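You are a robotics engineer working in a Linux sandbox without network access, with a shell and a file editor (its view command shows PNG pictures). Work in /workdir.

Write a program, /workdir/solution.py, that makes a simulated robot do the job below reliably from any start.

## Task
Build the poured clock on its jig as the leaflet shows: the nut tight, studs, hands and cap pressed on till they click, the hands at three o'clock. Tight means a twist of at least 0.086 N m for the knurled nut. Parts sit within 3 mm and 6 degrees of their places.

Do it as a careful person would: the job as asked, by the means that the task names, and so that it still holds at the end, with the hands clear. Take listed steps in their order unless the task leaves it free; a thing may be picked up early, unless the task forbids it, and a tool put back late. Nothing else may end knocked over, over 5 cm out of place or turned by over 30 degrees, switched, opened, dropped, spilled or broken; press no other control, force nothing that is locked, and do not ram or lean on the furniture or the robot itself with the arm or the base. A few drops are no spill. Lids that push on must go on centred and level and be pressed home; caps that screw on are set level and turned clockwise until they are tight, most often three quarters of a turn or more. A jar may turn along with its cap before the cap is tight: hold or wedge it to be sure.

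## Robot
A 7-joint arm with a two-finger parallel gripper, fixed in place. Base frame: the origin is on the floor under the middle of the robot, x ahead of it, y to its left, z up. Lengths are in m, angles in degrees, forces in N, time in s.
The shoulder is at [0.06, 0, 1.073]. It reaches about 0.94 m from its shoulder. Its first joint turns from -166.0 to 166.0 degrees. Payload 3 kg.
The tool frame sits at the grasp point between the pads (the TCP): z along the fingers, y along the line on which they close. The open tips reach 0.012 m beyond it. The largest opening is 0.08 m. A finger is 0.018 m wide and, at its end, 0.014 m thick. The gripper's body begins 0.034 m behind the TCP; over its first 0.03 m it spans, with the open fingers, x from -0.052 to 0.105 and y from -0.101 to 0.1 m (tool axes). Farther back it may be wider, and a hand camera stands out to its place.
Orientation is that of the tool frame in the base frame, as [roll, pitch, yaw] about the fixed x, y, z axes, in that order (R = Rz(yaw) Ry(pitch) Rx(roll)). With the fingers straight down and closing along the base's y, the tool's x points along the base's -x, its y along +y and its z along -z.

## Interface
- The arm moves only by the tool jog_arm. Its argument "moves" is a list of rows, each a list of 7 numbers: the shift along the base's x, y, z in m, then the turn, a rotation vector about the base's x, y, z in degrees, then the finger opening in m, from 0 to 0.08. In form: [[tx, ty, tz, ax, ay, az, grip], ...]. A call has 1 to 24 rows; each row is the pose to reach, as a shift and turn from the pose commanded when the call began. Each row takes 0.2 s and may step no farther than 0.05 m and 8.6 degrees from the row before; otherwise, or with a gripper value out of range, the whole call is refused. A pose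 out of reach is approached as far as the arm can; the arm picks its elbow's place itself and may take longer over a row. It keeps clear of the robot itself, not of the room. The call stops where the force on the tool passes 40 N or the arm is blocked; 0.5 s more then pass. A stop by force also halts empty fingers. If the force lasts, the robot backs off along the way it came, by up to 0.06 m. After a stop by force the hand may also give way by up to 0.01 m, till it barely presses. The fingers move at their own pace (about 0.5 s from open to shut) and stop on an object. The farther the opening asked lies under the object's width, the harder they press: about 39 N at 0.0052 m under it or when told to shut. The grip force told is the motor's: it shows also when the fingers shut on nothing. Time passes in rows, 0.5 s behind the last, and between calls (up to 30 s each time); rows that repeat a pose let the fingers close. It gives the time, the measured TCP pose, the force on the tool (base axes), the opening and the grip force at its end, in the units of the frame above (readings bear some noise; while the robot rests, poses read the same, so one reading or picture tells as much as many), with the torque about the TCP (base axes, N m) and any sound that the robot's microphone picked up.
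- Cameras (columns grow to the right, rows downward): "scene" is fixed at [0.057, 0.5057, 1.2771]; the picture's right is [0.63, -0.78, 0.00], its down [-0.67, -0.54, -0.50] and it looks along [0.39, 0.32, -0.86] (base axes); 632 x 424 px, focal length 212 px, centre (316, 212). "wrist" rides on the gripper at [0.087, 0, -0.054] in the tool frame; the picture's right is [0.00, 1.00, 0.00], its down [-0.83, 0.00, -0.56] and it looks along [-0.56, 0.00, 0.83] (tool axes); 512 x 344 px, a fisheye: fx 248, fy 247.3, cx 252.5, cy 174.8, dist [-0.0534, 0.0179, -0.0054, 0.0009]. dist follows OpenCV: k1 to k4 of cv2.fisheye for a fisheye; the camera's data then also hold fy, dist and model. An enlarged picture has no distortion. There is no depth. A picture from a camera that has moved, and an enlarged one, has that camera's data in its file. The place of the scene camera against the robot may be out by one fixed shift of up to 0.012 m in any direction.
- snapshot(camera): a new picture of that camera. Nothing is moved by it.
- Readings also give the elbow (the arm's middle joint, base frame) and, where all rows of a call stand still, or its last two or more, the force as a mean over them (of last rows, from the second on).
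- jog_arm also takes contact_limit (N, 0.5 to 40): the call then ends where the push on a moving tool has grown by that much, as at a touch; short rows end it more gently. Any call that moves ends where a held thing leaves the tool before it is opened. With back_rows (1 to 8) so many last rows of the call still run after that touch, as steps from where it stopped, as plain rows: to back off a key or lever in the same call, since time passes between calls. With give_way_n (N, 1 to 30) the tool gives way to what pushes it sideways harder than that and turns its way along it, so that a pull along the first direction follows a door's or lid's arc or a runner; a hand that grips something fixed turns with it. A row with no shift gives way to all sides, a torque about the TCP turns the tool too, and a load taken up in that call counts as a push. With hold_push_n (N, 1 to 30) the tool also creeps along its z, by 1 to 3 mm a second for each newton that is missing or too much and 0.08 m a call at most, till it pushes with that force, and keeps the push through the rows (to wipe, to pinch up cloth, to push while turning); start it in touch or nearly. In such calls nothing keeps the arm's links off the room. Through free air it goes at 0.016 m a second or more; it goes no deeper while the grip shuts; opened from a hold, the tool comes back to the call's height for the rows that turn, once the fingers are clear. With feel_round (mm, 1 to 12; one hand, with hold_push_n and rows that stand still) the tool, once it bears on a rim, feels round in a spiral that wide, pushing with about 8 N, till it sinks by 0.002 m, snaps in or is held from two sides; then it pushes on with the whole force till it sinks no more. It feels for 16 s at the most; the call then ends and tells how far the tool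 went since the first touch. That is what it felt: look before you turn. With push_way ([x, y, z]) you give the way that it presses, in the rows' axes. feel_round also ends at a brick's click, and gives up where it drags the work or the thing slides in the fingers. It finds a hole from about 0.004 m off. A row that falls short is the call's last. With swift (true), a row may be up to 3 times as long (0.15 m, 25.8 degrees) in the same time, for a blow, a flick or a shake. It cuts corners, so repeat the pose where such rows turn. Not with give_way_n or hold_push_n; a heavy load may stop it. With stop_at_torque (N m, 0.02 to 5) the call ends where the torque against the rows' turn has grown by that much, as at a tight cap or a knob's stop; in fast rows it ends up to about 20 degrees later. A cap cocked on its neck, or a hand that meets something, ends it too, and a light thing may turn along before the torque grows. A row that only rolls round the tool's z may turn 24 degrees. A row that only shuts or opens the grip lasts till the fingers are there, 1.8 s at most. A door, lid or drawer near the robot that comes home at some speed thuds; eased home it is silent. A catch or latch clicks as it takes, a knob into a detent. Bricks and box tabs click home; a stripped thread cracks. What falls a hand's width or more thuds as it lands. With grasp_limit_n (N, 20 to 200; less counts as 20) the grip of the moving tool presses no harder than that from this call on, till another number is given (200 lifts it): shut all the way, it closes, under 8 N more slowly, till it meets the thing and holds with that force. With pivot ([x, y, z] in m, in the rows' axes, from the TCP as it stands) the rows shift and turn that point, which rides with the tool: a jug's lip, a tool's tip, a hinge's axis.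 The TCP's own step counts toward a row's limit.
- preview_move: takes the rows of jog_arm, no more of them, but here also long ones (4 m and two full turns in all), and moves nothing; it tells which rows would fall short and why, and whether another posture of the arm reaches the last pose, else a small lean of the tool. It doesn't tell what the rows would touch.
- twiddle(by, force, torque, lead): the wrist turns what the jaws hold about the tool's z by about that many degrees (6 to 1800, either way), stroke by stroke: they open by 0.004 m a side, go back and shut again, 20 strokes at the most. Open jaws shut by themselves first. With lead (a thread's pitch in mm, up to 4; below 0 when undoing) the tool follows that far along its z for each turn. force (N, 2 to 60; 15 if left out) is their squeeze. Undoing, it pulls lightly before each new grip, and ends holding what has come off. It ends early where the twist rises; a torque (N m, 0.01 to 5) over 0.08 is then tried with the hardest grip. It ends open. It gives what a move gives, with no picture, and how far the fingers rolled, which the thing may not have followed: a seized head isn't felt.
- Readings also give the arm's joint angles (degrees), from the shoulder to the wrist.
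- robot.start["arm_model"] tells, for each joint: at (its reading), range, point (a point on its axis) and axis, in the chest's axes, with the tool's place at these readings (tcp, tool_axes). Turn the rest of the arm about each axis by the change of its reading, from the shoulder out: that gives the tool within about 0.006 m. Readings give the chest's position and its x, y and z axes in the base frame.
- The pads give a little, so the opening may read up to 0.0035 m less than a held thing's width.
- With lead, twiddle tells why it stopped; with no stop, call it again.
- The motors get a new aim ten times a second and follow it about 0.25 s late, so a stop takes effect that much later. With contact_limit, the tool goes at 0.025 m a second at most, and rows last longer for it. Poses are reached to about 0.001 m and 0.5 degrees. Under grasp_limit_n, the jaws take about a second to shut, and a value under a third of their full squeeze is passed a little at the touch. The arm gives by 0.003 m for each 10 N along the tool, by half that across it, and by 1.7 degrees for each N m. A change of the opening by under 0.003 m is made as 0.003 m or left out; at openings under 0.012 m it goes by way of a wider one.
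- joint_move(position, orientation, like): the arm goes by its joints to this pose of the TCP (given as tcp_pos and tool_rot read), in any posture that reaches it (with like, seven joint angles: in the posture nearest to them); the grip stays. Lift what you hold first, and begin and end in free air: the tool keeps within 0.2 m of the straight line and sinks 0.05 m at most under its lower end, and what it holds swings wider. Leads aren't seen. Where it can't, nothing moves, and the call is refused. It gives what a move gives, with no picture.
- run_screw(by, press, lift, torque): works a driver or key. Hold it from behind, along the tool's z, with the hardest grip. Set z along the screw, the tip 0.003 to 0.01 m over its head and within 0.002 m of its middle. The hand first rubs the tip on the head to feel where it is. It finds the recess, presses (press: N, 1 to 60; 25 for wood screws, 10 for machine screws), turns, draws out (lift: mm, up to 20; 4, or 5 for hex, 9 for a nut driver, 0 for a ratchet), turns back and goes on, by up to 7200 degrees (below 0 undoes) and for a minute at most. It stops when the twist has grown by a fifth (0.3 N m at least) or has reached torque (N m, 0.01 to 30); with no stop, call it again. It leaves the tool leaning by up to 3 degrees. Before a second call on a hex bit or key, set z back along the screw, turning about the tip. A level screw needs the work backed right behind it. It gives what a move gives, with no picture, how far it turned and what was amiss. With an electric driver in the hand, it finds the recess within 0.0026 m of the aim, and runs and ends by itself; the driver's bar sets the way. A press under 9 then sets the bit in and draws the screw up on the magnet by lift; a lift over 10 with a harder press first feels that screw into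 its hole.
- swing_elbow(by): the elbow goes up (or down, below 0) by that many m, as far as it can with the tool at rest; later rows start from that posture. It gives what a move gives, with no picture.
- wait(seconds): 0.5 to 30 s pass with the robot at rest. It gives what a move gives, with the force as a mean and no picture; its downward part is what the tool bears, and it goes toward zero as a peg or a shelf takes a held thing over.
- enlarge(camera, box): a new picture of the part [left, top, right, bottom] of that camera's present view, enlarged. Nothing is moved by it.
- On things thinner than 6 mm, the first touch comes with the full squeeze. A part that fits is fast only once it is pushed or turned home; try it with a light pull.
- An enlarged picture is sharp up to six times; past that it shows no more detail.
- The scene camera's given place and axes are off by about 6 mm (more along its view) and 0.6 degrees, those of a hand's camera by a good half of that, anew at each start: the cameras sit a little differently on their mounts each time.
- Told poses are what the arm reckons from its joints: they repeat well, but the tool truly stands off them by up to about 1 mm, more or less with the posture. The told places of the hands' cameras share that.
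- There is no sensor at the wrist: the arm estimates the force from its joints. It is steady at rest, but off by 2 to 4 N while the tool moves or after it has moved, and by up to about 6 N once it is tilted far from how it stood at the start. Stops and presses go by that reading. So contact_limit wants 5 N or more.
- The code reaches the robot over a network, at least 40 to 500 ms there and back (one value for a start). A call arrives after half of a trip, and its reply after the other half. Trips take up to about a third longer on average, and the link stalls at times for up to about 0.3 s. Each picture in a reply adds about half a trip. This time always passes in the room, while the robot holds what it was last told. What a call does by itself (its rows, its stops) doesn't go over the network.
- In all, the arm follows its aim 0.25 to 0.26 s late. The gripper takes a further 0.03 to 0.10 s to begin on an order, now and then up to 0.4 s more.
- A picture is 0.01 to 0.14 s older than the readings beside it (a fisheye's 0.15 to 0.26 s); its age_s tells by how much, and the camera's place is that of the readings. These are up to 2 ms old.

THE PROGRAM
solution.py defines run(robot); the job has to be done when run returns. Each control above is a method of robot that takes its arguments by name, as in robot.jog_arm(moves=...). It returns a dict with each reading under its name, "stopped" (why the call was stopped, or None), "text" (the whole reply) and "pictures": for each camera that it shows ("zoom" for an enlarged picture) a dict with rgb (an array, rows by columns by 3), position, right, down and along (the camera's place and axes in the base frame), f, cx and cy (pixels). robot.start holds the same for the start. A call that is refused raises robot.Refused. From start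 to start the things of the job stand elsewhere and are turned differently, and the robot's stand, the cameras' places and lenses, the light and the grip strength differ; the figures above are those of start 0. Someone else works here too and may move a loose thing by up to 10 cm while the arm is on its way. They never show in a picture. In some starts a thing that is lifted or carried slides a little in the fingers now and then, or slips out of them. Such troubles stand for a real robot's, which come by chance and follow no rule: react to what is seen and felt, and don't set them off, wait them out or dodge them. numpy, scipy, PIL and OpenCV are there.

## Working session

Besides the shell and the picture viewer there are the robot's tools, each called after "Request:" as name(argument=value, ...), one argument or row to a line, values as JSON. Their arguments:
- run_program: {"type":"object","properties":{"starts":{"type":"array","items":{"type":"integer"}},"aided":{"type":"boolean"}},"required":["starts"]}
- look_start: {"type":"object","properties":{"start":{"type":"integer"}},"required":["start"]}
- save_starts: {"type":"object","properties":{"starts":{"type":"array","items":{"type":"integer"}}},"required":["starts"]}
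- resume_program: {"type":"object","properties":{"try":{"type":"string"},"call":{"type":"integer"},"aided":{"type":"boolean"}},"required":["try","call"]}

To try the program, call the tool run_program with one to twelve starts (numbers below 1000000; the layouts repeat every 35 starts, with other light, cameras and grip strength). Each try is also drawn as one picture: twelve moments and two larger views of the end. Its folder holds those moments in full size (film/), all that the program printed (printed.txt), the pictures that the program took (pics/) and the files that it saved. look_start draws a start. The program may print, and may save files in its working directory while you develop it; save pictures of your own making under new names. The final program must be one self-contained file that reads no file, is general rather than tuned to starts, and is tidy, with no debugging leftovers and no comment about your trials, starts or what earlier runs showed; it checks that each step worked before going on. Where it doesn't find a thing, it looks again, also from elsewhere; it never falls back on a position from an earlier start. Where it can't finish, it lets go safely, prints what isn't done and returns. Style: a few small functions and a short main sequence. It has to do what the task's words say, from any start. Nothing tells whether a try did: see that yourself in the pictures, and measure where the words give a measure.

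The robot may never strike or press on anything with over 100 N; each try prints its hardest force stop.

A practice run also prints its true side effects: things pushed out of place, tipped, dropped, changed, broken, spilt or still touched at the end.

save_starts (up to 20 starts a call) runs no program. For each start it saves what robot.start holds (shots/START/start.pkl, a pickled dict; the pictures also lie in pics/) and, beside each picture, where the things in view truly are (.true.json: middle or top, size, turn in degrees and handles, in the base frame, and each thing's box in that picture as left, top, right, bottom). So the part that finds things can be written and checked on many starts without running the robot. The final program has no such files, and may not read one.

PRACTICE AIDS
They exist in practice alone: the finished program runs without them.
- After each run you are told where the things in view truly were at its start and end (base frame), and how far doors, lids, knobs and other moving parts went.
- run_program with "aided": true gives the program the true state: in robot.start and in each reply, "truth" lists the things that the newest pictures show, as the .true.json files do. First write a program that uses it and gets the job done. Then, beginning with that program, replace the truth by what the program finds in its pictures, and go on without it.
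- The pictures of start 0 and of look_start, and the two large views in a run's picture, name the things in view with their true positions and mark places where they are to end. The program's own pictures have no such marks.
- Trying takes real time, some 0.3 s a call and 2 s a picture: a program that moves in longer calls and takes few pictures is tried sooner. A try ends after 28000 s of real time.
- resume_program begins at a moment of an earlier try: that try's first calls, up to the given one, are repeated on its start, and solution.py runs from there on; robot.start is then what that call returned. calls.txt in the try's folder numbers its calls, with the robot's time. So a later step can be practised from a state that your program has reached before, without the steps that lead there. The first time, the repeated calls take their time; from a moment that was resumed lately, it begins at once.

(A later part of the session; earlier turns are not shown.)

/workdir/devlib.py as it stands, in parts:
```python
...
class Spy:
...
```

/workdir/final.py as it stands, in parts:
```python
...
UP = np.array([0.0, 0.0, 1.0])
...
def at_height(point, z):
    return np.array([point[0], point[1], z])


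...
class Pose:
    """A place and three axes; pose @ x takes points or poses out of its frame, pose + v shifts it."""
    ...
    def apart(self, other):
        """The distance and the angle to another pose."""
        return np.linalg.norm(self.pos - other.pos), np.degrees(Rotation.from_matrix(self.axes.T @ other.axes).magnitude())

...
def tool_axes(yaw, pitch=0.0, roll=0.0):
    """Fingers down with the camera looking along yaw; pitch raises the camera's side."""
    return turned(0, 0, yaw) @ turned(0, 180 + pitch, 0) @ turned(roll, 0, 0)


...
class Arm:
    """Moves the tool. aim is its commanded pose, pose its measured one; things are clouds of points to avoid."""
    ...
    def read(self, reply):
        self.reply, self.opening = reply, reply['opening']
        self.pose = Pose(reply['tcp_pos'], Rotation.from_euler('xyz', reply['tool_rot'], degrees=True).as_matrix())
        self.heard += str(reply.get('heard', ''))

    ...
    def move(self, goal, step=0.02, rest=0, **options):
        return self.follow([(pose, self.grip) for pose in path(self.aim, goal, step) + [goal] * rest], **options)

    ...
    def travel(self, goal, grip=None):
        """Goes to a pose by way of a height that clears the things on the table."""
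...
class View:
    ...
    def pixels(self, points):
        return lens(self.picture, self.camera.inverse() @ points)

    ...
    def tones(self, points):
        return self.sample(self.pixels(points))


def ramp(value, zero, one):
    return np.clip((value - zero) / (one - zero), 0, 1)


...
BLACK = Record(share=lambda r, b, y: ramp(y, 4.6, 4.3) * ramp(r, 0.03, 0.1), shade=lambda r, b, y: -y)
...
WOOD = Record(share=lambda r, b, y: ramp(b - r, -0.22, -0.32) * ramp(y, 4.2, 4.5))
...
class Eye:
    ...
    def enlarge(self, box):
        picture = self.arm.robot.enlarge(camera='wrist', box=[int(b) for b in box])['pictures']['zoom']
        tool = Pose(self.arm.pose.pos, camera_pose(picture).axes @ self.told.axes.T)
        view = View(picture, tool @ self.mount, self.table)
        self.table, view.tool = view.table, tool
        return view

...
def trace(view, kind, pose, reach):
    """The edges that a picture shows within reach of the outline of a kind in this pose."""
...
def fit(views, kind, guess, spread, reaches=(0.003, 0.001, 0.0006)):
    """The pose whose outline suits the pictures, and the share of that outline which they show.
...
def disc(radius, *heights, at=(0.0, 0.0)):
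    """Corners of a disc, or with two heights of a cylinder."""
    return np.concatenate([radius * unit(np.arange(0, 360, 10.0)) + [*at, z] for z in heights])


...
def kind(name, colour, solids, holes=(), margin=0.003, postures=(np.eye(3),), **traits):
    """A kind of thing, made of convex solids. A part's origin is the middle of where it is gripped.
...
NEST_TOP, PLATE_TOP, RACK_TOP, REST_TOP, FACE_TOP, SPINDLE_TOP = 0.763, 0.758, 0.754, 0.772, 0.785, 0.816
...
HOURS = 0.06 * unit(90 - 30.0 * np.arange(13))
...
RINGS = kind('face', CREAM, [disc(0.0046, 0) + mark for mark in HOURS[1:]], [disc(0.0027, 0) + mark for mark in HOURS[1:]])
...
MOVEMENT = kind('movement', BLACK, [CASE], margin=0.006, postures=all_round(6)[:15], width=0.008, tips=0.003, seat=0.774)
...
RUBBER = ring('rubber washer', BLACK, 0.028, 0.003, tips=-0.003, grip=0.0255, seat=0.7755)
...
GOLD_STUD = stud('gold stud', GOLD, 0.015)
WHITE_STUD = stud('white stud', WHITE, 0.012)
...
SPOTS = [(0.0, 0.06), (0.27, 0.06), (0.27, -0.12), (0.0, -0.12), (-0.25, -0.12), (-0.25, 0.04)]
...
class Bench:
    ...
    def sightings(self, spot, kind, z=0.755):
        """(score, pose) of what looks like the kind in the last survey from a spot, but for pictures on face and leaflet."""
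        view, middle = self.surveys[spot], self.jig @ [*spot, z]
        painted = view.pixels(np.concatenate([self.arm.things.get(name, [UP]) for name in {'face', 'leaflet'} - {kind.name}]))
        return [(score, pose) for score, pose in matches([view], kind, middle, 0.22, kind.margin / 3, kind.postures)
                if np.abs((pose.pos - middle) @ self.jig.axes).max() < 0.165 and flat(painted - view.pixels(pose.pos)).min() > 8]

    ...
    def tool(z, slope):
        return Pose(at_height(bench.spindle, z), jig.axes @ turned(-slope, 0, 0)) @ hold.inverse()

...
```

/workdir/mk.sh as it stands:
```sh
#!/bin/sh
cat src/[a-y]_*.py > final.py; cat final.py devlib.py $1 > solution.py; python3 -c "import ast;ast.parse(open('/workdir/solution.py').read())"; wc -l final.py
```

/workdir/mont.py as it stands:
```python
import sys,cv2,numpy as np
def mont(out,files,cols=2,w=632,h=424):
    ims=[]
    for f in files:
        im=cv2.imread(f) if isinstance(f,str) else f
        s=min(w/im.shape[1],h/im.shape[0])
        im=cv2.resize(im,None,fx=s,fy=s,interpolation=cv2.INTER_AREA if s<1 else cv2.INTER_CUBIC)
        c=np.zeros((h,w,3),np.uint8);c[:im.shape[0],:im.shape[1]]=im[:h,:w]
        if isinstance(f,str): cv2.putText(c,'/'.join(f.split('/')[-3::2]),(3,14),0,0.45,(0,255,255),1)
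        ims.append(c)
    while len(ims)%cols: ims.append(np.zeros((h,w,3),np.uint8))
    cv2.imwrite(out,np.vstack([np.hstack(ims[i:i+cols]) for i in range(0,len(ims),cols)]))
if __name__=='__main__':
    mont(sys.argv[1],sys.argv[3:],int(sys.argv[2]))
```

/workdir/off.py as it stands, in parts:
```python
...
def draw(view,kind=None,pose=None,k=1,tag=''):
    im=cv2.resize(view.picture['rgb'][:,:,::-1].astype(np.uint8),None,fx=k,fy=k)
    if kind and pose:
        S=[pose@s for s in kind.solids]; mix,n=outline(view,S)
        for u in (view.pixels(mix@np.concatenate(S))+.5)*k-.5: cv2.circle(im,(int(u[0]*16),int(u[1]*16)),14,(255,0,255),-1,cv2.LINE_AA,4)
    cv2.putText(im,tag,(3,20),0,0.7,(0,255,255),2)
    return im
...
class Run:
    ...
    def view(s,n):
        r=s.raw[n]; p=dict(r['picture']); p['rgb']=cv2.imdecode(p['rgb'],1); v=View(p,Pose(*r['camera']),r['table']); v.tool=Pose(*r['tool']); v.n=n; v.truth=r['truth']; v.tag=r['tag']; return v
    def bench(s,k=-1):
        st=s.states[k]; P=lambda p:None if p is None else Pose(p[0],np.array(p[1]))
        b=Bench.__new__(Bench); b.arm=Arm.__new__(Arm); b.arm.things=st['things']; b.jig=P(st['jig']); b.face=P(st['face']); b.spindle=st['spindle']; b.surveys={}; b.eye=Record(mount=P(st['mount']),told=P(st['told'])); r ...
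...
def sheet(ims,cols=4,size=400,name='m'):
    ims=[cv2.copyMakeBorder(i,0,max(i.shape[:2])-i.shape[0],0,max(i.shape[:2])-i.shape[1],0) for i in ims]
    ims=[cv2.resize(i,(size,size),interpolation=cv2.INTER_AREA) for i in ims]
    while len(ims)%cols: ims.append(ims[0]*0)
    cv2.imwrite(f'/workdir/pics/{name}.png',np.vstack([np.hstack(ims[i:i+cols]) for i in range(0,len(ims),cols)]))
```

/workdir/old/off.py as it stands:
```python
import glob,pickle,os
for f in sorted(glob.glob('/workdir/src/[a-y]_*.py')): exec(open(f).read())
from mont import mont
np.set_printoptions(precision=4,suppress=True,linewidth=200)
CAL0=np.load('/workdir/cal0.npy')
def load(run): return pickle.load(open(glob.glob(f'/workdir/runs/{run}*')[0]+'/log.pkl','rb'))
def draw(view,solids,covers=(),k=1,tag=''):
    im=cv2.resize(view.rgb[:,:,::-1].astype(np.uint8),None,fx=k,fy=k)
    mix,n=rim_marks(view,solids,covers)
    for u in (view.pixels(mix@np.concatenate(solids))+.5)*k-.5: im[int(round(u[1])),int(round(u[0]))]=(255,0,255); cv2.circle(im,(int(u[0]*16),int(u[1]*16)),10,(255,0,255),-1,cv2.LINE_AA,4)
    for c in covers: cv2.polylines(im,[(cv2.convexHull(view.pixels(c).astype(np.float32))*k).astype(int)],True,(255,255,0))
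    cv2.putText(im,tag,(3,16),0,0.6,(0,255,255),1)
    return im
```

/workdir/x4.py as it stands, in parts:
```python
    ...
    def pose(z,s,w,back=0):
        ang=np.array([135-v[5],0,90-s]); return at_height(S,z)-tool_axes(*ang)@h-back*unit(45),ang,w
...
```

View /workdir/pics/m.png

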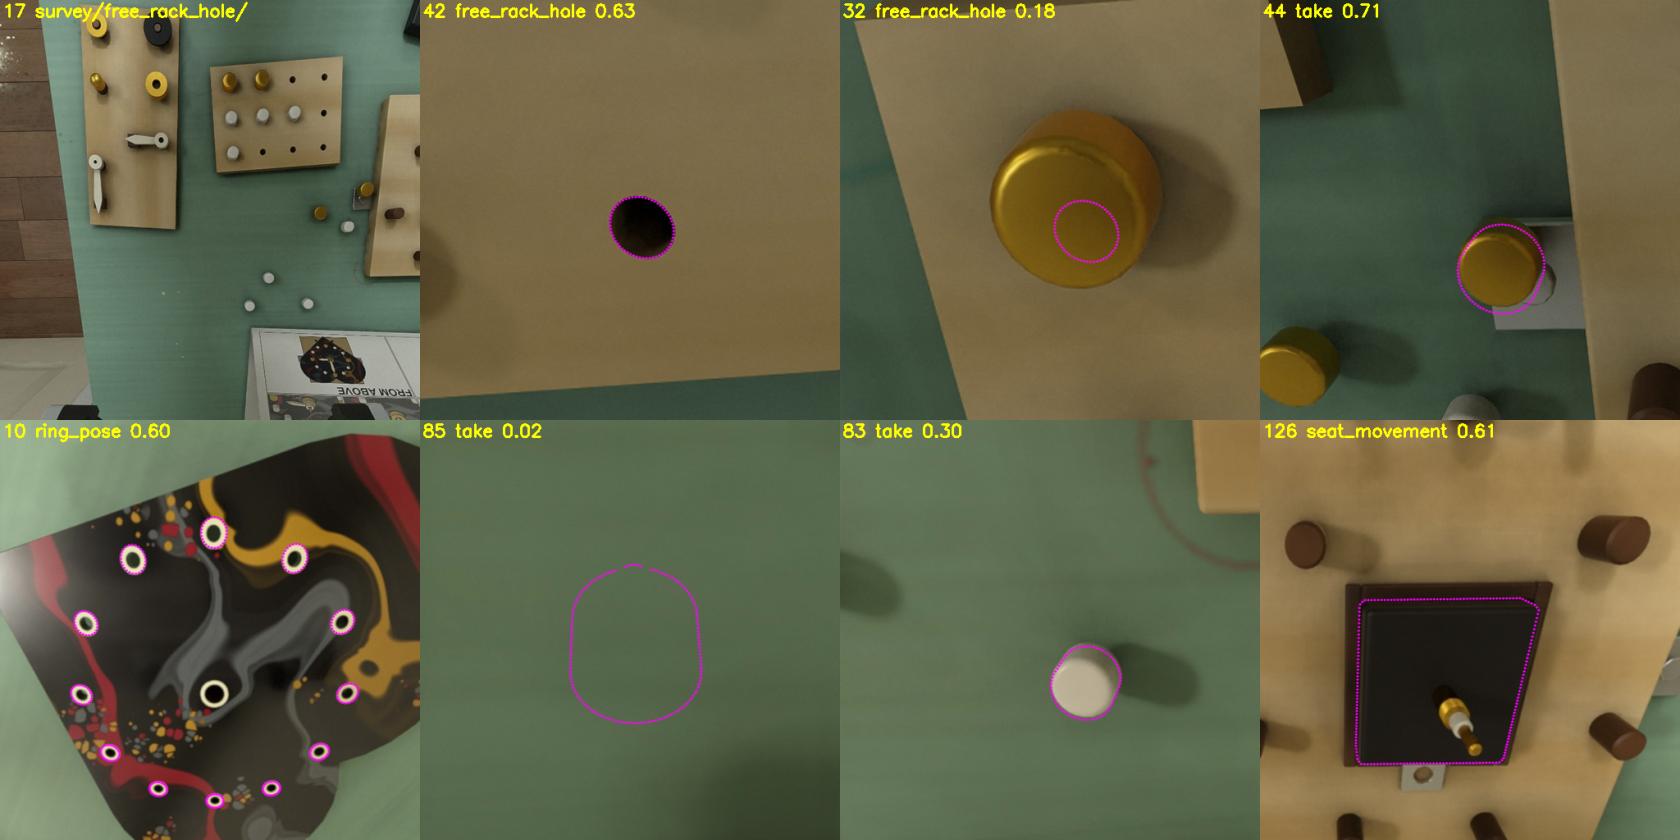

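```bash
cd /workdir && ls runs/025_start0 && cat > t1.py <<'EOF'
exec(open('/workdir/off.py').read())
for run,ns in (('025_start14',[10,13,134]),('025_start0',[10]),('025_start5',[10]),('025_start9',[10])):
    R=Run(run)
    for n in ns:
        f=[f for f in R.fits if n in f['views']][-1]; v=R.view(n); pose=Pose(*f['pose'])
        t=trace(v,RINGS,pose,0.0008); gap=((v.pixels(pose@t.marks)-t.found)*t.pull).sum(1)
        print(run,n,f['q'],'gap mm',np.percentile(gap*1e3,[5,25,50,75,95]),'contrast',t.contrast.mean())
        # inner vs outer edge radii
        prof=[]
        for r in np.arange(0.001,0.0065,0.00025):
            pts=np.concatenate([disc(r,0)+m for m in HOURS[1:]])
            tn=v.tones((pose@pts)[None]); prof.append(np.median(tn[1]+tn[2]))
        print(np.round(prof,2))
EOF
python3 t1.py; grep "examine" runs/025_start*/printed.txt | grep true | grep -v movement | cut -c1-150 | awk '{print $1,$5,$6,$15,$16,$17,$18}' | head -30
```

```text
calls.txt
film
film.png
fits.pkl
pics
printed.txt
solution.py
states.pkl
views.pkl
025_start14 10 0.6006825938566553 gap mm [-0.5269 -0.3738 -0.2089 -0.0632  0.0624] contrast 1.0
[3.08 3.25 3.45 3.75 4.07 4.49 4.93 5.17 5.33 5.39 5.41 5.39 5.37 5.28 5.13 4.86 4.55 4.28 4.17 4.15 4.15 4.14]
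025_start14 13 0.711864406779661 gap mm [-0.5011 -0.3336 -0.183  -0.0767  0.053 ] contrast 1.0
[3.28 3.38 3.45 3.7  4.07 4.6  5.   5.25 5.4  5.48 5.52 5.51 5.46 5.39 5.23 5.   4.7  4.48 4.36 4.28 4.27 4.26]
025_start14 134 0.5958904109589042 gap mm [-0.5469 -0.4003 -0.2208 -0.0464  0.0586] contrast 1.0
[3.91 3.91 3.99 4.19 4.43 4.79 5.14 5.41 5.55 5.59 5.62 5.62 5.59 5.52 5.34 5.03 4.64 4.38 4.25 4.2  4.17 4.17]
025_start0 10 1.0 gap mm [-0.2308 -0.1512 -0.1024 -0.0491  0.0334] contrast 1.0
[2.89 2.96 3.02 3.07 3.38 3.88 4.5  5.02 5.31 5.37 5.39 5.38 5.36 5.27 5.   4.59 4.2  4.   3.92 3.94 3.96 3.97]
025_start5 10 0.996551724137931 gap mm [-0.2176 -0.1348 -0.0848 -0.0299  0.019 ] contrast 1.0
[3.04 3.1  3.13 3.15 3.33 3.83 4.42 4.97 5.27 5.36 5.36 5.36 5.35 5.28 5.01 4.57 4.19 4.03 4.03 4.06 4.08 4.09]
025_start9 10 1.0 gap mm [-0.1773 -0.1045 -0.072  -0.0325  0.028 ] contrast 1.0
[3.03 3.09 3.15 3.18 3.26 3.72 4.4  5.06 5.41 5.5  5.49 5.49 5.49 5.4  5.12 4.59 4.18 4.05 4.07 4.1  4.11 4.12]
runs/025_start0/printed.txt:[91 gold stud 0.2 q 0.64 moved
runs/025_start0/printed.txt:[166 gold stud 0.1 q 0.63 moved
runs/025_start0/printed.txt:[237 gold stud 0.2 q 0.60 moved
runs/025_start0/printed.txt:[287 gold stud tilt 0.3 q 0.60
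runs/025_start0/printed.txt:[376 white stud 0.1 q 0.61 moved
runs/025_start0/printed.txt:[741 gold stud 0.2 q 0.61 moved
runs/025_start14/printed.txt:[91 gold stud 0.2 q 0.63 moved
runs/025_start14/printed.txt:[177 white stud tilt 0.2 q 0.67
runs/025_start14/printed.txt:[278 rubber washer 0.5 q 0.78 moved
runs/025_start5/printed.txt:[83 white stud 0.3 q 1.00 moved
runs/025_start5/printed.txt:[140 white stud 0.1 q 1.00 moved
runs/025_start5/printed.txt:[240 white stud 0.2 q 1.00 moved
runs/025_start5/printed.txt:[287 white stud 0.3 q 1.00 moved
```

```bash
cd /workdir && cat > t2.py <<'EOF'
exec(open('/workdir/off.py').read())
K={k.name:k for k in (GOLD_STUD,WHITE_STUD,RUBBER,MOVEMENT)}
for run in ('025_start0','025_start14','025_start5'):
    R=Run(run); b=R.bench(); print(run)
    d=np.array([R.raw[n]['picture']['position']-(Pose(*R.raw[n]['tool'])@b.eye.told).pos for n in R.raw])*1e3
    print(' told cam - tool@told: mean',d.mean(0),'sd',d.std(0),'max',np.abs(d-d.mean(0)).max(0))
    for f in R.fits:
        if f['who']=='take' and len(f['views'])==3 and f['q']>0.4 and 'stud' in f['kind']:
            k=K[f['kind']]; p=Pose(*f['pose']); z=0.7555 if p.pos[2]>0.754 else 0.7515
            out=[]
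            for n in f['views']:
                v=R.view(n); g=Pose(at_height(p.pos,z)); q,qq=fit([v],k,g,[0.003,0.003,1e-6,.01,.01,.01])
                out.append(((q.pos-p.pos)@b.jig.axes*1e3)[:2].round(2).tolist()+[round(qq,2)])
            print('  ',f['views'],f['kind'],out)
EOF
python3 t2.py
```

```text
025_start0
 told cam - tool@told: mean [-0.1584  0.6114  0.1068] sd [0.1983 0.1883 0.182 ] max [1.3085 0.7256 0.7085]
   [44, 45, 46] gold stud [[-0.1, -1.53, np.float64(0.96)], [-0.07, -0.27, np.float64(1.0)], [0.08, 0.02, np.float64(0.91)]]
   [80, 81, 82] gold stud [[0.05, -1.43, np.float64(0.96)], [-0.02, -0.1, np.float64(1.0)], [0.1, -0.01, np.float64(0.9)]]
   [139, 140, 141] gold stud [[-1.09, -0.64, np.float64(0.99)], [-0.79, 0.72, np.float64(0.97)], [0.03, 0.09, np.float64(1.0)]]
   [180, 181, 182] white stud [[-0.0, -0.99, np.float64(0.86)], [-0.15, 0.2, np.float64(1.0)], [-0.06, 0.04, np.float64(0.83)]]
   [359, 360, 361] gold stud [[0.21, -1.53, np.float64(0.99)], [0.01, -0.01, np.float64(0.97)], [0.2, -0.17, np.float64(0.91)]]
025_start14
 told cam - tool@told: mean [-0.0363 -0.632   0.2322] sd [0.2341 0.238  0.1686] max [1.0555 1.2317 0.4734]
   [44, 45, 46] gold stud [[-0.46, -0.77, np.float64(0.95)], [-0.26, -0.03, np.float64(0.94)], [0.14, -0.24, np.float64(0.99)]]
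025_start5
 told cam - tool@told: mean [ 0.4504 -0.8418  0.0012] sd [0.2381 0.1972 0.2374] max [1.443  1.3954 1.1254]
   [40, 41, 42] white stud [[0.01, -0.02, np.float64(1.0)], [0.29, 0.0, np.float64(1.0)], [-0.02, -0.01, np.float64(0.99)]]
   [65, 66, 67] white stud [[0.03, 0.1, np.float64(1.0)], [0.02, -0.08, np.float64(1.0)], [0.21, -0.06, np.float64(0.06)]]
   [114, 115, 116] white stud [[0.13, 0.07, np.float64(1.0)], [0.25, -0.03, np.float64(1.0)], [-0.13, -0.17, np.float64(1.0)]]
   [136, 137, 138] white stud [[-0.08, -0.16, np.float64(1.0)], [0.27, -0.23, np.float64(1.0)], [-0.06, -0.57, np.float64(1.0)]]
```

```bash
cd /workdir && cat > t3.py <<'EOF'
exec(open('/workdir/off.py').read())
for run in ('025_start0','025_start14','025_start5'):
    R=Run(run); b=R.bench(); print(run)
    ns=list(R.raw); T=[Pose(*R.raw[n]['tool']) for n in ns]
    e=np.array([R.raw[n]['picture']['position']-t.pos for n,t in zip(ns,T)])
    A=np.concatenate([np.hstack([np.eye(3),t.axes]) for t in T]); x=np.linalg.lstsq(A,e.ravel(),rcond=None)[0]
    res=(e.ravel()-A@x).reshape(-1,3)*1e3
    print(x*1e3,res.std(0),'told',b.eye.told.pos*1e3)
    big=np.argsort(-np.linalg.norm(res,axis=1))[:6]
    for i in big: print('  ',ns[i],R.raw[ns[i]]['tag'],res[i].round(2),T[i].pos)
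print({k:v for k,v in R.raw[5]['picture'].items() if k!='rgb'})
EOF
python3 t3.py; sed -n 1,12p runs/025_start0/calls.txt | cut -c1-200
```

```text
025_start0
[ -0.7454   0.4505  -0.0359  86.6569  -0.0015 -53.6123] [0.1795 0.1797 0.1685] told [ 87.1934   0.3    -53.4479]
   268 free_rack_hole/rack_stud/clear_studs [0.14 0.16 0.69] [0.5153 0.1275 0.8487]
   62 free_rack_hole/rack_stud/clear_studs [-0.17 -0.53  0.34] [0.4884 0.2976 0.8485]
   139 examine/rack_stud/clear_studs [ 0.54 -0.34 -0.08] [0.4196 0.4783 0.8502]
   205 free_rack_hole/rack_stud/clear_studs [ 0.22 -0.15  0.57] [0.4201 0.348  0.8486]
   207 free_rack_hole/rack_stud/clear_studs [-0.12 -0.41 -0.43] [0.4429 0.3725 0.8497]
   152 free_rack_hole/rack_stud/clear_studs [ 0.23 -0.36  0.38] [0.4635 0.2687 0.8489]
025_start14
[  0.6176  -0.8965   0.0987  86.589   -0.0125 -53.6168] [0.1965 0.1689 0.1646] told [ 86.3     -0.6934 -53.4989]
   116 free_rack_hole/rack_stud/clear_studs [-0.41  0.42  0.16] [0.5027 0.3474 0.8512]
   13 calibrate/look_round/run [ 0.05 -0.31  0.49] [0.0515 0.6954 0.896 ]
   7 survey/look_round/run [-0.55 -0.06 -0.  ] [0.1518 0.7008 1.0366]
   89 free_rack_hole/rack_stud/clear_studs [ 0.49 -0.21 -0.17] [0.5991 0.3302 0.851 ]
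   83 examine/rack_stud/clear_studs [ 0.17 -0.37  0.37] [0.4276 0.54   0.8522]
   98 free_rack_hole/rack_stud/clear_studs [-0.04 -0.49  0.01] [0.6081 0.2838 0.8512]
025_start5
[  1.0063   0.091   -0.0495  86.6781   0.0417 -53.6078] [0.1812 0.1734 0.2042] told [ 85.6   0.3 -53.6]
   71 free_rack_hole/rack_stud/clear_studs [ 0.25 -0.24 -0.85] [0.5562 0.3466 0.8487]
   141 survey/free_rack_hole/rack_stud [ 0.06 -0.11  0.84] [0.5642 0.4683 1.0337]
   243 free_rack_hole/rack_stud/clear_studs [ 0.06 -0.08  0.83] [0.5119 0.3652 0.848 ]
   4 survey/look_round/run [0.5  0.2  0.53] [0.4413 0.3481 1.0354]
   135 free_rack_hole/rack_stud/clear_studs [-0.26  0.16 -0.65] [0.5216 0.4149 0.8491]
   99 free_rack_hole/rack_stud/clear_studs [ 0.12 -0.04 -0.7 ] [0.573  0.2984 0.8487]
{'position': array([0.2072, 0.4945, 1.1156]), 'right': array([-0.7078,  0.7064,  0.0024]), 'down': array([0.685 , 0.6855, 0.2467]), 'along': array([ 0.1725,  0.1763, -0.9691]), 'f': 364.9, 'cx': 259.9, 'cy': 377.9, 'age_s': 0.238}
1 0.2 s snapshot
2 5.1 s jog_arm
3 5.4 s enlarge
4 9.6 s jog_arm
5 9.8 s enlarge
6 12.7 s jog_arm
7 13.0 s enlarge
8 15.3 s jog_arm
9 15.6 s enlarge
10 18.4 s jog_arm
11 18.8 s enlarge
12 21.4 s jog_arm
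```

```bash
cd /workdir && cat > x_pos.py <<'EOF'
def run(robot):
    arm=Arm(Spy(robot)); rng=np.random.default_rng(1)
    E=lambda g:np.round((arm.pose.pos-g.pos)*1e3,1)
    for i in range(14):
        g=Pose([0.30+rng.uniform(-.1,.15),0.45+rng.uniform(-.15,.05),0.86],tool_axes(rng.uniform(0,110)))
        arm.travel(g+0.012*UP); e0=E(g+0.012*UP)
        arm.move(g,step=0.005,rest=1); e1=E(g); out=[e0,e1]
        arm.read(robot.wait(seconds=1)); out.append(E(g))
        cmd=g
        for k in range(3):
            cmd=cmd+(g.pos-arm.pose.pos)
            arm.move(cmd,rest=1); out.append(E(g))
        arm.move(cmd+-0.008*UP,step=0.002,contact_limit=6); out.append(E(g+-0.008*UP))
        print(i,*out,'ang',round(arm.aim.apart(arm.pose)[1],2))
    r=robot.enlarge(camera='wrist',box=[100,100,200,200]); print(list(r))
EOF
./mk.sh x_pos.py
```

```text
989 final.py
```

Request:
run_program(
  starts=[0,5],
)

```text
start 0: the program ran to its end; ended at 158 s after 99 calls; force stops 0; side effects: none; picture: runs/026_start0/film.png
truly, at the start (base frame, m): clock movement middle [0.196, 0.361, 0.769], turned 120.0 degrees; heart clock face middle [0.145, 0.674, 0.776], turned -61.0 degrees; rubber washer middle [0.422, 0.179, 0.758], turned 131.0 degrees; brass washer middle [0.461, 0.133, 0.758], turned 131.0 degrees; gold hour stud middle [0.373, 0.443, 0.752], turned -68.0 degrees; gold hour stud middle [0.424, 0.426, 0.748], turned -3.0 degrees; gold hour stud middle [0.381, 0.284, 0.755], turned 138.0 degrees; gold hour stud middle [0.406, 0.261, 0.755], turned 138.0 degrees; white hour stud middle [0.411, 0.461, 0.748], turned 143.0 degrees; white hour stud middle [0.379, 0.33, 0.755], turned 138.0 degrees; white hour stud middle [0.403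, 0.308, 0.755], turned 138.0 degrees; white hour stud middle [0.428, 0.286, 0.755], turned 138.0 degrees; white hour stud middle [0.516, 0.438, 0.748], turned -48.0 degrees; white hour stud middle [0.505, 0.496, 0.748], turned -2.0 degrees; white hour stud middle [0.557, 0.446, 0.748], turned 76.0 degrees; white hour stud middle [0.45, 0.311, 0.755], turned 138.0 degrees
truly, at the end (base frame, m): clock movement middle [0.196, 0.361, 0.769], turned 120.0 degrees; heart clock face middle [0.145, 0.674, 0.776], turned -61.0 degrees; gold hour stud middle [0.373, 0.443, 0.752], turned -68.0 degrees; gold hour stud middle [0.424, 0.426, 0.748], turned -3.0 degrees; gold hour stud middle [0.381, 0.284, 0.755], turned 138.0 degrees; white hour stud middle [0.411, 0.461, 0.748], turned 143.0 degrees; white hour stud middle [0.379, 0.33, 0.755], turned 138.0 degrees; white hour stud middle [0.403, 0.308, 0.755], turned 138.0 degrees; white hour stud middle [0.516, 0.438, 0.748], turned -48.0 degrees; white hour stud middle [0.505, 0.496, 0.748], turned -2.0 degrees; white hour stud middle [0.557, 0.446, 0.748], turned 76.0 degrees; stud rack middle [0.391, 0.319, 0.747], turned -42.0 degrees; face rest middle [0.151, 0.677, 0.756], turned -55.0 degrees; clock leaflet middle [0.508, 0.691, 0.873], turned -48.0 degrees
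0 [ 0.1 -0.6 -0.1] [ 0.   0.2 -0.2] [ 0.1  0.1 -0.2] [ 0.1  0.1 -0.2] [ 0.1  0.1 -0.2] [-0.8 -0.7  0.8] [-0.4 -0.2  0.7] ang 0.15
1 [ 0.3 -0.2 -0.2] [ 0.4 -0.1  0.1] [ 0.4 -0.1  0.1] [ 0.4 -0.1  0.1] [ 0.4 -0.1  0.1] [-1.2  0.1  0. ] [-1.4 -0.3 -0.8] ang 0.23
2 [ 1.  -0.3  0.3] [ 0.5  0.7 -0.1] [ 0.4  0.7 -0.1] [ 0.2 -0.9  0. ] [-0.5 -0.1 -0.1] [-0.   0.3  0.1] [-0.1  0.2  0.2] ang 0.27
3 [0.6 0.3 0.2] [ 0.2 -0.3 -0.1] [ 0.2 -0.4 -0.1] [ 0.2 -0.4 -0.1] [-0.5  0.3  0. ] [ 0.2  1.1 -0.1] [0.4 0.4 0.3] ang 0.25
4 [ 0.5 -0.1 -0.2] [0.4 0.3 0.1] [0.4 0.3 0.1] [0.4 0.3 0.1] [-0.4 -0.4  0.2] [-0.4 -0.4  0.2] [-0.2 -0.2 -0.4] ang 0.18
5 [-0.4 -0.5 -0.5] [-0.1  0.1 -0.1] [-0.1  0.1 -0.1] [-0.1  0.1 -0.1] [-0.1  0.1 -0.1] [ 0.4 -0.6  0. ] [ 0.4 -0.5 -0.2] ang 0.12
6 [ 0.  -0.2 -0.2] [0.  0.1 0. ] [-0.1  0.   0. ] [-0.1  0.   0. ] [-0.1  0.   0. ] [-0.1  0.   0. ] [ 0.6 -0.4 -0.2] ang 0.23
7 [ 0.4  0.2 -0.4] [0.3 0.5 0.1] [0.3 0.4 0.1] [0.3 0.4 0.1] [-0.6 -0.3  0.1] [ 0.7 -0.5  0.1] [ 0.6  0.1 -0.1] ang 0.22
8 [ 0.4 -0.3  0.2] [ 0.5 -0.4  0.4] [ 0.5 -0.5  0.5] [-0.2  0.3 -0.9] [-0.2  0.3  0.2] [-0.2  0.3  0.2] [ 0.7 -0.1  0.1] ang 0.2
9 [ 0.1 -0.2 -0.3] [ 0.2 -0.3 -0.1] [ 0.1 -0.2  0. ] [ 0.1 -0.2  0. ] [ 0.1 -0.3  0. ] [-0.   0.7 -0.1] [ 0.1  0.8 -0.2] ang 0.2
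10 [ 0.3  0.1 -0.1] [-0.   0.   0.1] [ 0.1 -0.1  0.1] [-0.  -0.1  0.1] [ 0.1 -0.1  0.1] [-0.  -0.1  0.1] [0.3 0.2 0.1] ang 0.02
11 [ 0.  -0.3 -0.7] [ 0.1 -0.2 -0.1] [ 0.1 -0.2 -0.1] [ 0.1 -0.2 -0.1] [ 0.1 -0.2 -0.1] [-0.6  0.4 -0.2] [-0.4  0.8  0.2] ang 0.14
12 [ 0.3  0.1 -0.2] [ 0.3 -0.  -0.3] [ 0.3 -0.1 -0.3] [ 0.3 -0.1 -0.3] [0.  0.3 0.2] [0.  0.3 0.2] [-0.3 -0.2  0.3] ang 0.2
13 [ 0.2  0.1 -0.3] [ 0.4 -0.4  0. ] [ 0.4 -0.5  0. ] [-0.3  0.3 -0.1] [-0.3  0.3 -0.1] [ 0.4 -0.3 -0.1] [0.1 0.2 0.4] ang 0.13
['stopped', 'text', '3.81 times; it has an f, cx and cy of its own', 'pictures']

start 5: the program ran to its end; ended at 155 s after 99 calls; force stops 0; side effects: none; picture: runs/026_start5/film.png
truly, at the start (base frame, m): clock movement middle [0.192, 0.476, 0.769], turned 17.0 degrees; heart clock face middle [0.063, 0.765, 0.776], turned -48.0 degrees; rubber washer middle [0.42, 0.262, 0.758], turned 126.0 degrees; brass washer middle [0.455, 0.214, 0.758], turned 126.0 degrees; gold hour stud middle [0.379, 0.471, 0.755], turned 131.0 degrees; gold hour stud middle [0.401, 0.447, 0.755], turned 131.0 degrees; gold hour stud middle [0.423, 0.422, 0.755], turned 131.0 degrees; gold hour stud middle [0.444, 0.397, 0.755], turned 131.0 degrees; white hour stud middle [0.405, 0.665, 0.748], turned -121.0 degrees; white hour stud middle [0.483, 0.536, 0.748], turned 45.0 degrees; white hour stud middle [0.522, 0.518, 0.748], turned -63.0 degrees; white hour stud middle [0.545, 0.491, 0.748], turned 66.0 degrees; white hour stud middle [0.474, 0.615, 0.748], turned -6.0 degrees; white hour stud middle [0.453, 0.637, 0.748], turned -139.0 degrees; white hour stud middle [0.523, 0.572, 0.748], turned 167.0 degrees; knurled nut middle [0.46,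 0.292, 0.761], turned 126.0 degrees
truly, at the end (base frame, m): clock movement middle [0.192, 0.476, 0.769], turned 17.0 degrees; heart clock face middle [0.063, 0.765, 0.776], turned -48.0 degrees; gold hour stud middle [0.379, 0.471, 0.755], turned 131.0 degrees; gold hour stud middle [0.401, 0.447, 0.755], turned 131.0 degrees; gold hour stud middle [0.423, 0.422, 0.755], turned 131.0 degrees; gold hour stud middle [0.444, 0.397, 0.755], turned 131.0 degrees; white hour stud middle [0.483, 0.536, 0.748], turned 45.0 degrees; white hour stud middle [0.522, 0.518, 0.748], turned -63.0 degrees; white hour stud middle [0.545, 0.491, 0.748], turned 66.0 degrees; white hour stud middle [0.474, 0.615, 0.748], turned -6.0 degrees; white hour stud middle [0.453, 0.637, 0.748], turned -139.0 degrees; white hour stud middle [0.523, 0.572, 0.748], turned 167.0 degrees; stud rack middle [0.437, 0.456, 0.747], turned -49.0 degrees; parts board middle [0.505, 0.288, 0.75], turned -54.0 degrees; face rest middle [0.068, 0.769, 0.756], turned -42.0 degrees; clock leaflet middle [0.522, 0.758, 0.873], turned -45.0 degrees
0 [-0.5 -0.3  0.1] [ 0.  -0.3  0.4] [ 0.  -0.3  0.5] [ 0.5  0.4 -0.6] [-0.2 -0.1 -0.1] [-0.2 -0.1  0. ] [ 0.  -0.1  0.3] ang 0.25
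1 [-0.3 -0.3 -0.5] [-0.1 -0.3  0.1] [-0.1 -0.3  0.2] [0.1 0.7 0.1] [ 0.  -0.6  0.2] [ 0.2  0.5 -0.9] [ 0.2  0.8 -0.4] ang 0.32
2 [ 0.3  0.2 -0.2] [ 0.5 -0.1 -0.3] [ 0.5 -0.1 -0.2] [-0.3  0.3 -0.4] [ 0.8 -0.   0.8] [-0.5  0.3 -0.2] [-0.5  0.3  0.6] ang 0.15
3 [ 0.  -0.3  0.5] [-0.2 -0.   0. ] [-0.2 -0.   0. ] [-0.2 -0.   0. ] [ 0.7 -0.   0.2] [-0.2 -0.1  0. ] [0.1 0.2 0.2] ang 0.24
4 [ 0.2 -0.4  0.3] [0.1 0.4 0.1] [0.2 0.3 0.1] [-0.  -0.4  0. ] [-0.  -0.3  0.1] [-0.  -0.4  0.1] [-0.   0.  -0.3] ang 0.21
5 [ 0.2  0.2 -0.4] [-0.1  0.5 -0.3] [-0.1  0.6 -0.2] [-0.3 -0.5 -0.1] [-0.3 -0.4 -0.1] [1.  0.3 0.9] [1.1 0.5 0.4] ang 0.31
6 [ 0.  -0.2  0.5] [ 0.3 -0.2  0.3] [ 0.3 -0.2  0.3] [ 0.3 -0.2  0.3] [-0.9  0.  -0.7] [0.7 0.7 0.3] [0.3 0.6 0. ] ang 0.27
7 [0.6 0.1 0. ] [ 0.7 -0.1  0.5] [ 0.7 -0.1  0.6] [-0.3  0.2 -0.7] [-0.3  0.2 -0.7] [ 0.7 -0.   0.5] [-0.2  0.2  0.5] ang 0.21
8 [ 0.4 -0.1  0.2] [ 0.5 -0.1  0.2] [ 0.5 -0.1  0.3] [-0.5  0.2 -0.8] [0.6 0.1 0.5] [-0.7  0.5  0.1] [-0.5  0.4 -0.1] ang 0.26
9 [ 0.3  0.1 -0.2] [ 0.3 -0.   0.3] [0.3 0.1 0.3] [0.3 0.1 0.3] [-0.  -0.1 -1. ] [ 0.1 -0.   0.3] [0.1 0.2 0.4] ang 0.15
10 [ 0.1 -0.4  0.2] [ 0.1 -0.2  0.2] [ 0.1 -0.2  0.2] [ 0.1 -0.2  0.2] [ 0.4  0.8 -0.7] [-0.2 -0.1  0.1] [-0.2 -0.1  0.6] ang 0.39
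11 [-0.2  0.6  0. ] [-0.3  0.1  0. ] [-0.2  0.2  0.1] [-0.2  0.2  0.2] [0.8 0.3 0. ] [-0.3 -0.7  0.2] [-0.2 -0.6  0. ] ang 0.14
12 [-0.1 -0.4 -0.1] [ 0.1 -0.2 -0.1] [ 0.1 -0.1  0. ] [ 0.1 -0.1  0. ] [ 0.1 -0.1  0. ] [ 0.1 -0.1  0. ] [ 0.   0.7 -0.3] ang 0.16
13 [0.5 0.2 0.2] [0.6 0.1 0.2] [0.6 0.1 0.2] [-0.5  0.5  0.3] [ 0.4 -0.7 -0.8] [-0.3  0.6  0.3] [-0.7  0.6  0. ] ang 0.23
['stopped', 'text', '3.81 times; it has an f, cx and cy of its own', 'pictures']
```

```bash
cd /workdir && cat > t4.py <<'EOF'
exec(open('/workdir/off.py').read())
DARK=Record(share=lambda r,b,y:ramp(y,4.8,3.5),shade=BLACK.shade)
H=kind('h',DARK,[disc(0.0032,0)],margin=0.004)
ims=[]
for run in ('025_start0','025_start14','025_start5','025_start9'):
    R=Run(run); b=R.bench(1)
    for spot,n in zip(SPOTS,range(2,8)): b.surveys[spot]=R.view(n)
    for spot in SPOTS[1:3]:
        s=b.sightings(spot,H,RACK_TOP); v=b.surveys[spot]
        print(run,spot,[(round(float(a),2),int(WOOD.share(*v.tones(p.pos+disc(0.012,0)[None])).mean()*100)) for a,p in s[:14]])
        im=draw(v)
        for a,p in s[:14]:
            u=v.pixels(p.pos); cv2.putText(im,f'{a*100:.0f}',(int(u[0])+5,int(u[1])),0,0.45,(255,0,255),1)
        ims.append(im)
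sheet(ims,4,480)
EOF
python3 t4.py
```

```text
025_start0 (0.27, 0.06) [(0.6, 100), (0.6, 100), (0.6, 100), (0.58, 100), (0.52, 99), (0.51, 75), (0.45, 66), (0.41, 60), (0.39, 71), (0.38, 31), (0.38, 41), (0.38, 41), (0.37, 41), (0.36, 41)]
025_start0 (0.27, -0.12) [(0.72, 97), (0.55, 100), (0.55, 100), (0.54, 100), (0.53, 100), (0.52, 100), (0.51, 100), (0.39, 79), (0.35, 0), (0.32, 66), (0.27, 90), (0.27, 6), (0.26, 0), (0.26, 51)]
025_start14 (0.27, 0.06) [(0.6, 99), (0.43, 100), (0.42, 100), (0.42, 100), (0.4, 100), (0.36, 100), (0.35, 100), (0.3, 75), (0.3, 66), (0.28, 94), (0.26, 100)]
025_start14 (0.27, -0.12) [(0.56, 100), (0.34, 0), (0.34, 0), (0.25, 7), (0.25, 0)]
025_start5 (0.27, 0.06) [(0.6, 100), (0.59, 100), (0.56, 100), (0.56, 100), (0.55, 100), (0.53, 100), (0.51, 100), (0.5, 79), (0.46, 100), (0.39, 61), (0.37, 70), (0.37, 66), (0.34, 43), (0.34, 44)]
025_start5 (0.27, -0.12) [(0.71, 83), (0.6, 100), (0.56, 100), (0.56, 100), (0.49, 100), (0.45, 100), (0.41, 100), (0.39, 83), (0.36, 78), (0.36, 61), (0.34, 100), (0.34, 100), (0.33, 0), (0.32, 0)]
025_start9 (0.27, 0.06) [(0.83, 94), (0.63, 100), (0.62, 100), (0.61, 100), (0.58, 100), (0.57, 100), (0.53, 79), (0.51, 100), (0.51, 100), (0.48, 100), (0.41, 93), (0.4, 63), (0.39, 69), (0.39, 44)]
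025_start9 (0.27, -0.12) [(0.72, 86), (0.64, 100), (0.62, 100), (0.62, 100), (0.62, 100), (0.59, 100), (0.59, 100), (0.55, 100), (0.39, 87), (0.36, 100), (0.35, 76), (0.35, 1), (0.34, 0), (0.33, 80)]
```

View /workdir/pics/m.png

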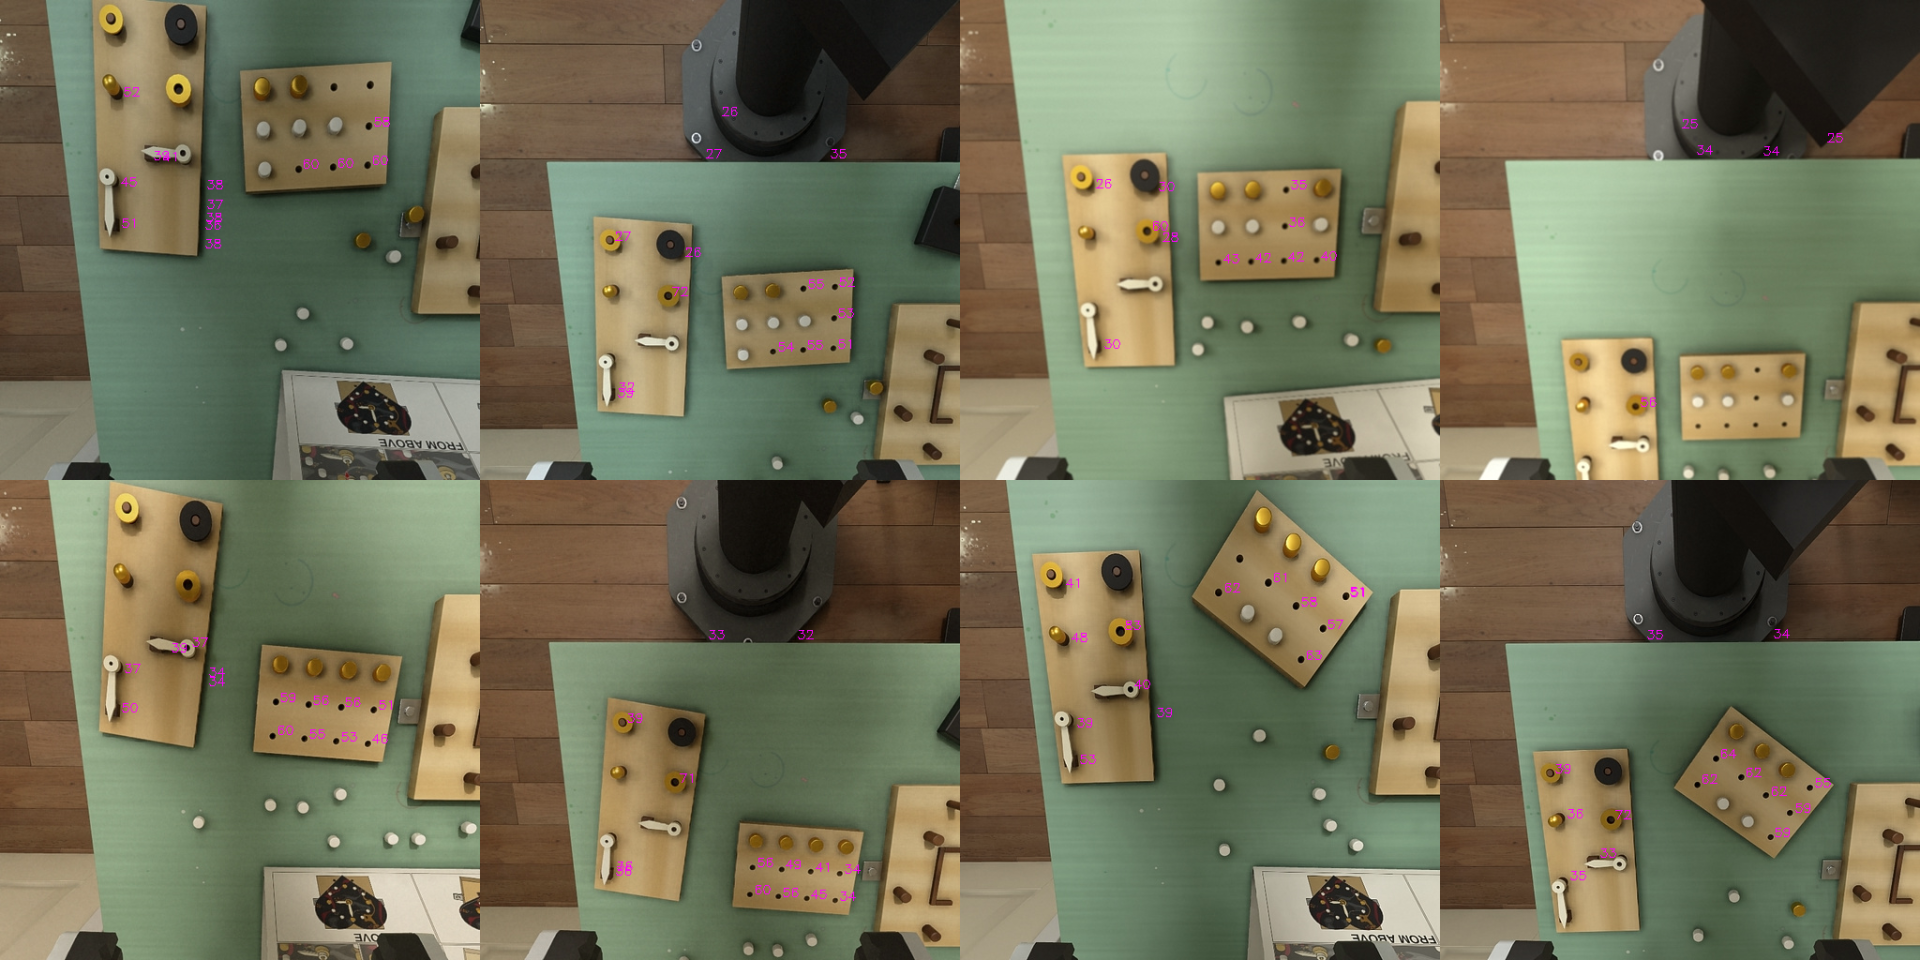

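```bash
cd /workdir && cat > t5.py <<'EOF'
exec(open('/workdir/off.py').read())
BRIGHT=Record(shade=lambda r,b,y:y)
SP=kind('spindle',BRIGHT,[disc(0.004,0.013,0.020),disc(0.00275,0.020,0.0295),disc(0.0017,0.0295,0.042)])
ims=[]
for run,ns in (('025_start0',(410,411)),('025_start14',(125,126)),('025_start5',(274,275))):
    R=Run(run); b=R.bench(); vs=[R.view(n) for n in ns]; g=b.jig+0.774*UP
    p,q=fit(vs,SP,g,[.002,.002,.003,.01,.01,.01],(0.002,0.001,0.0006)); print(run,(p.pos-g.pos)*1e3,q)
    for v in vs:
        im=draw(v,SP,p,k=3); u=(v.pixels(p@[0,0,0.025])*3).astype(int); ims.append(im[max(u[1]-250,0):u[1]+250,max(u[0]-250,0):u[0]+250])
sheet(ims,6,300)
EOF
python3 t5.py
```

```text
025_start0 [-0.6848 -0.1281  0.6041] 0.6371618158991252
025_start14 [ 0.2092 -0.1013 -0.0738] 0.6673215067104012
025_start5 [ 0.2337 -0.917  -0.3402] 0.9259259259259259
```

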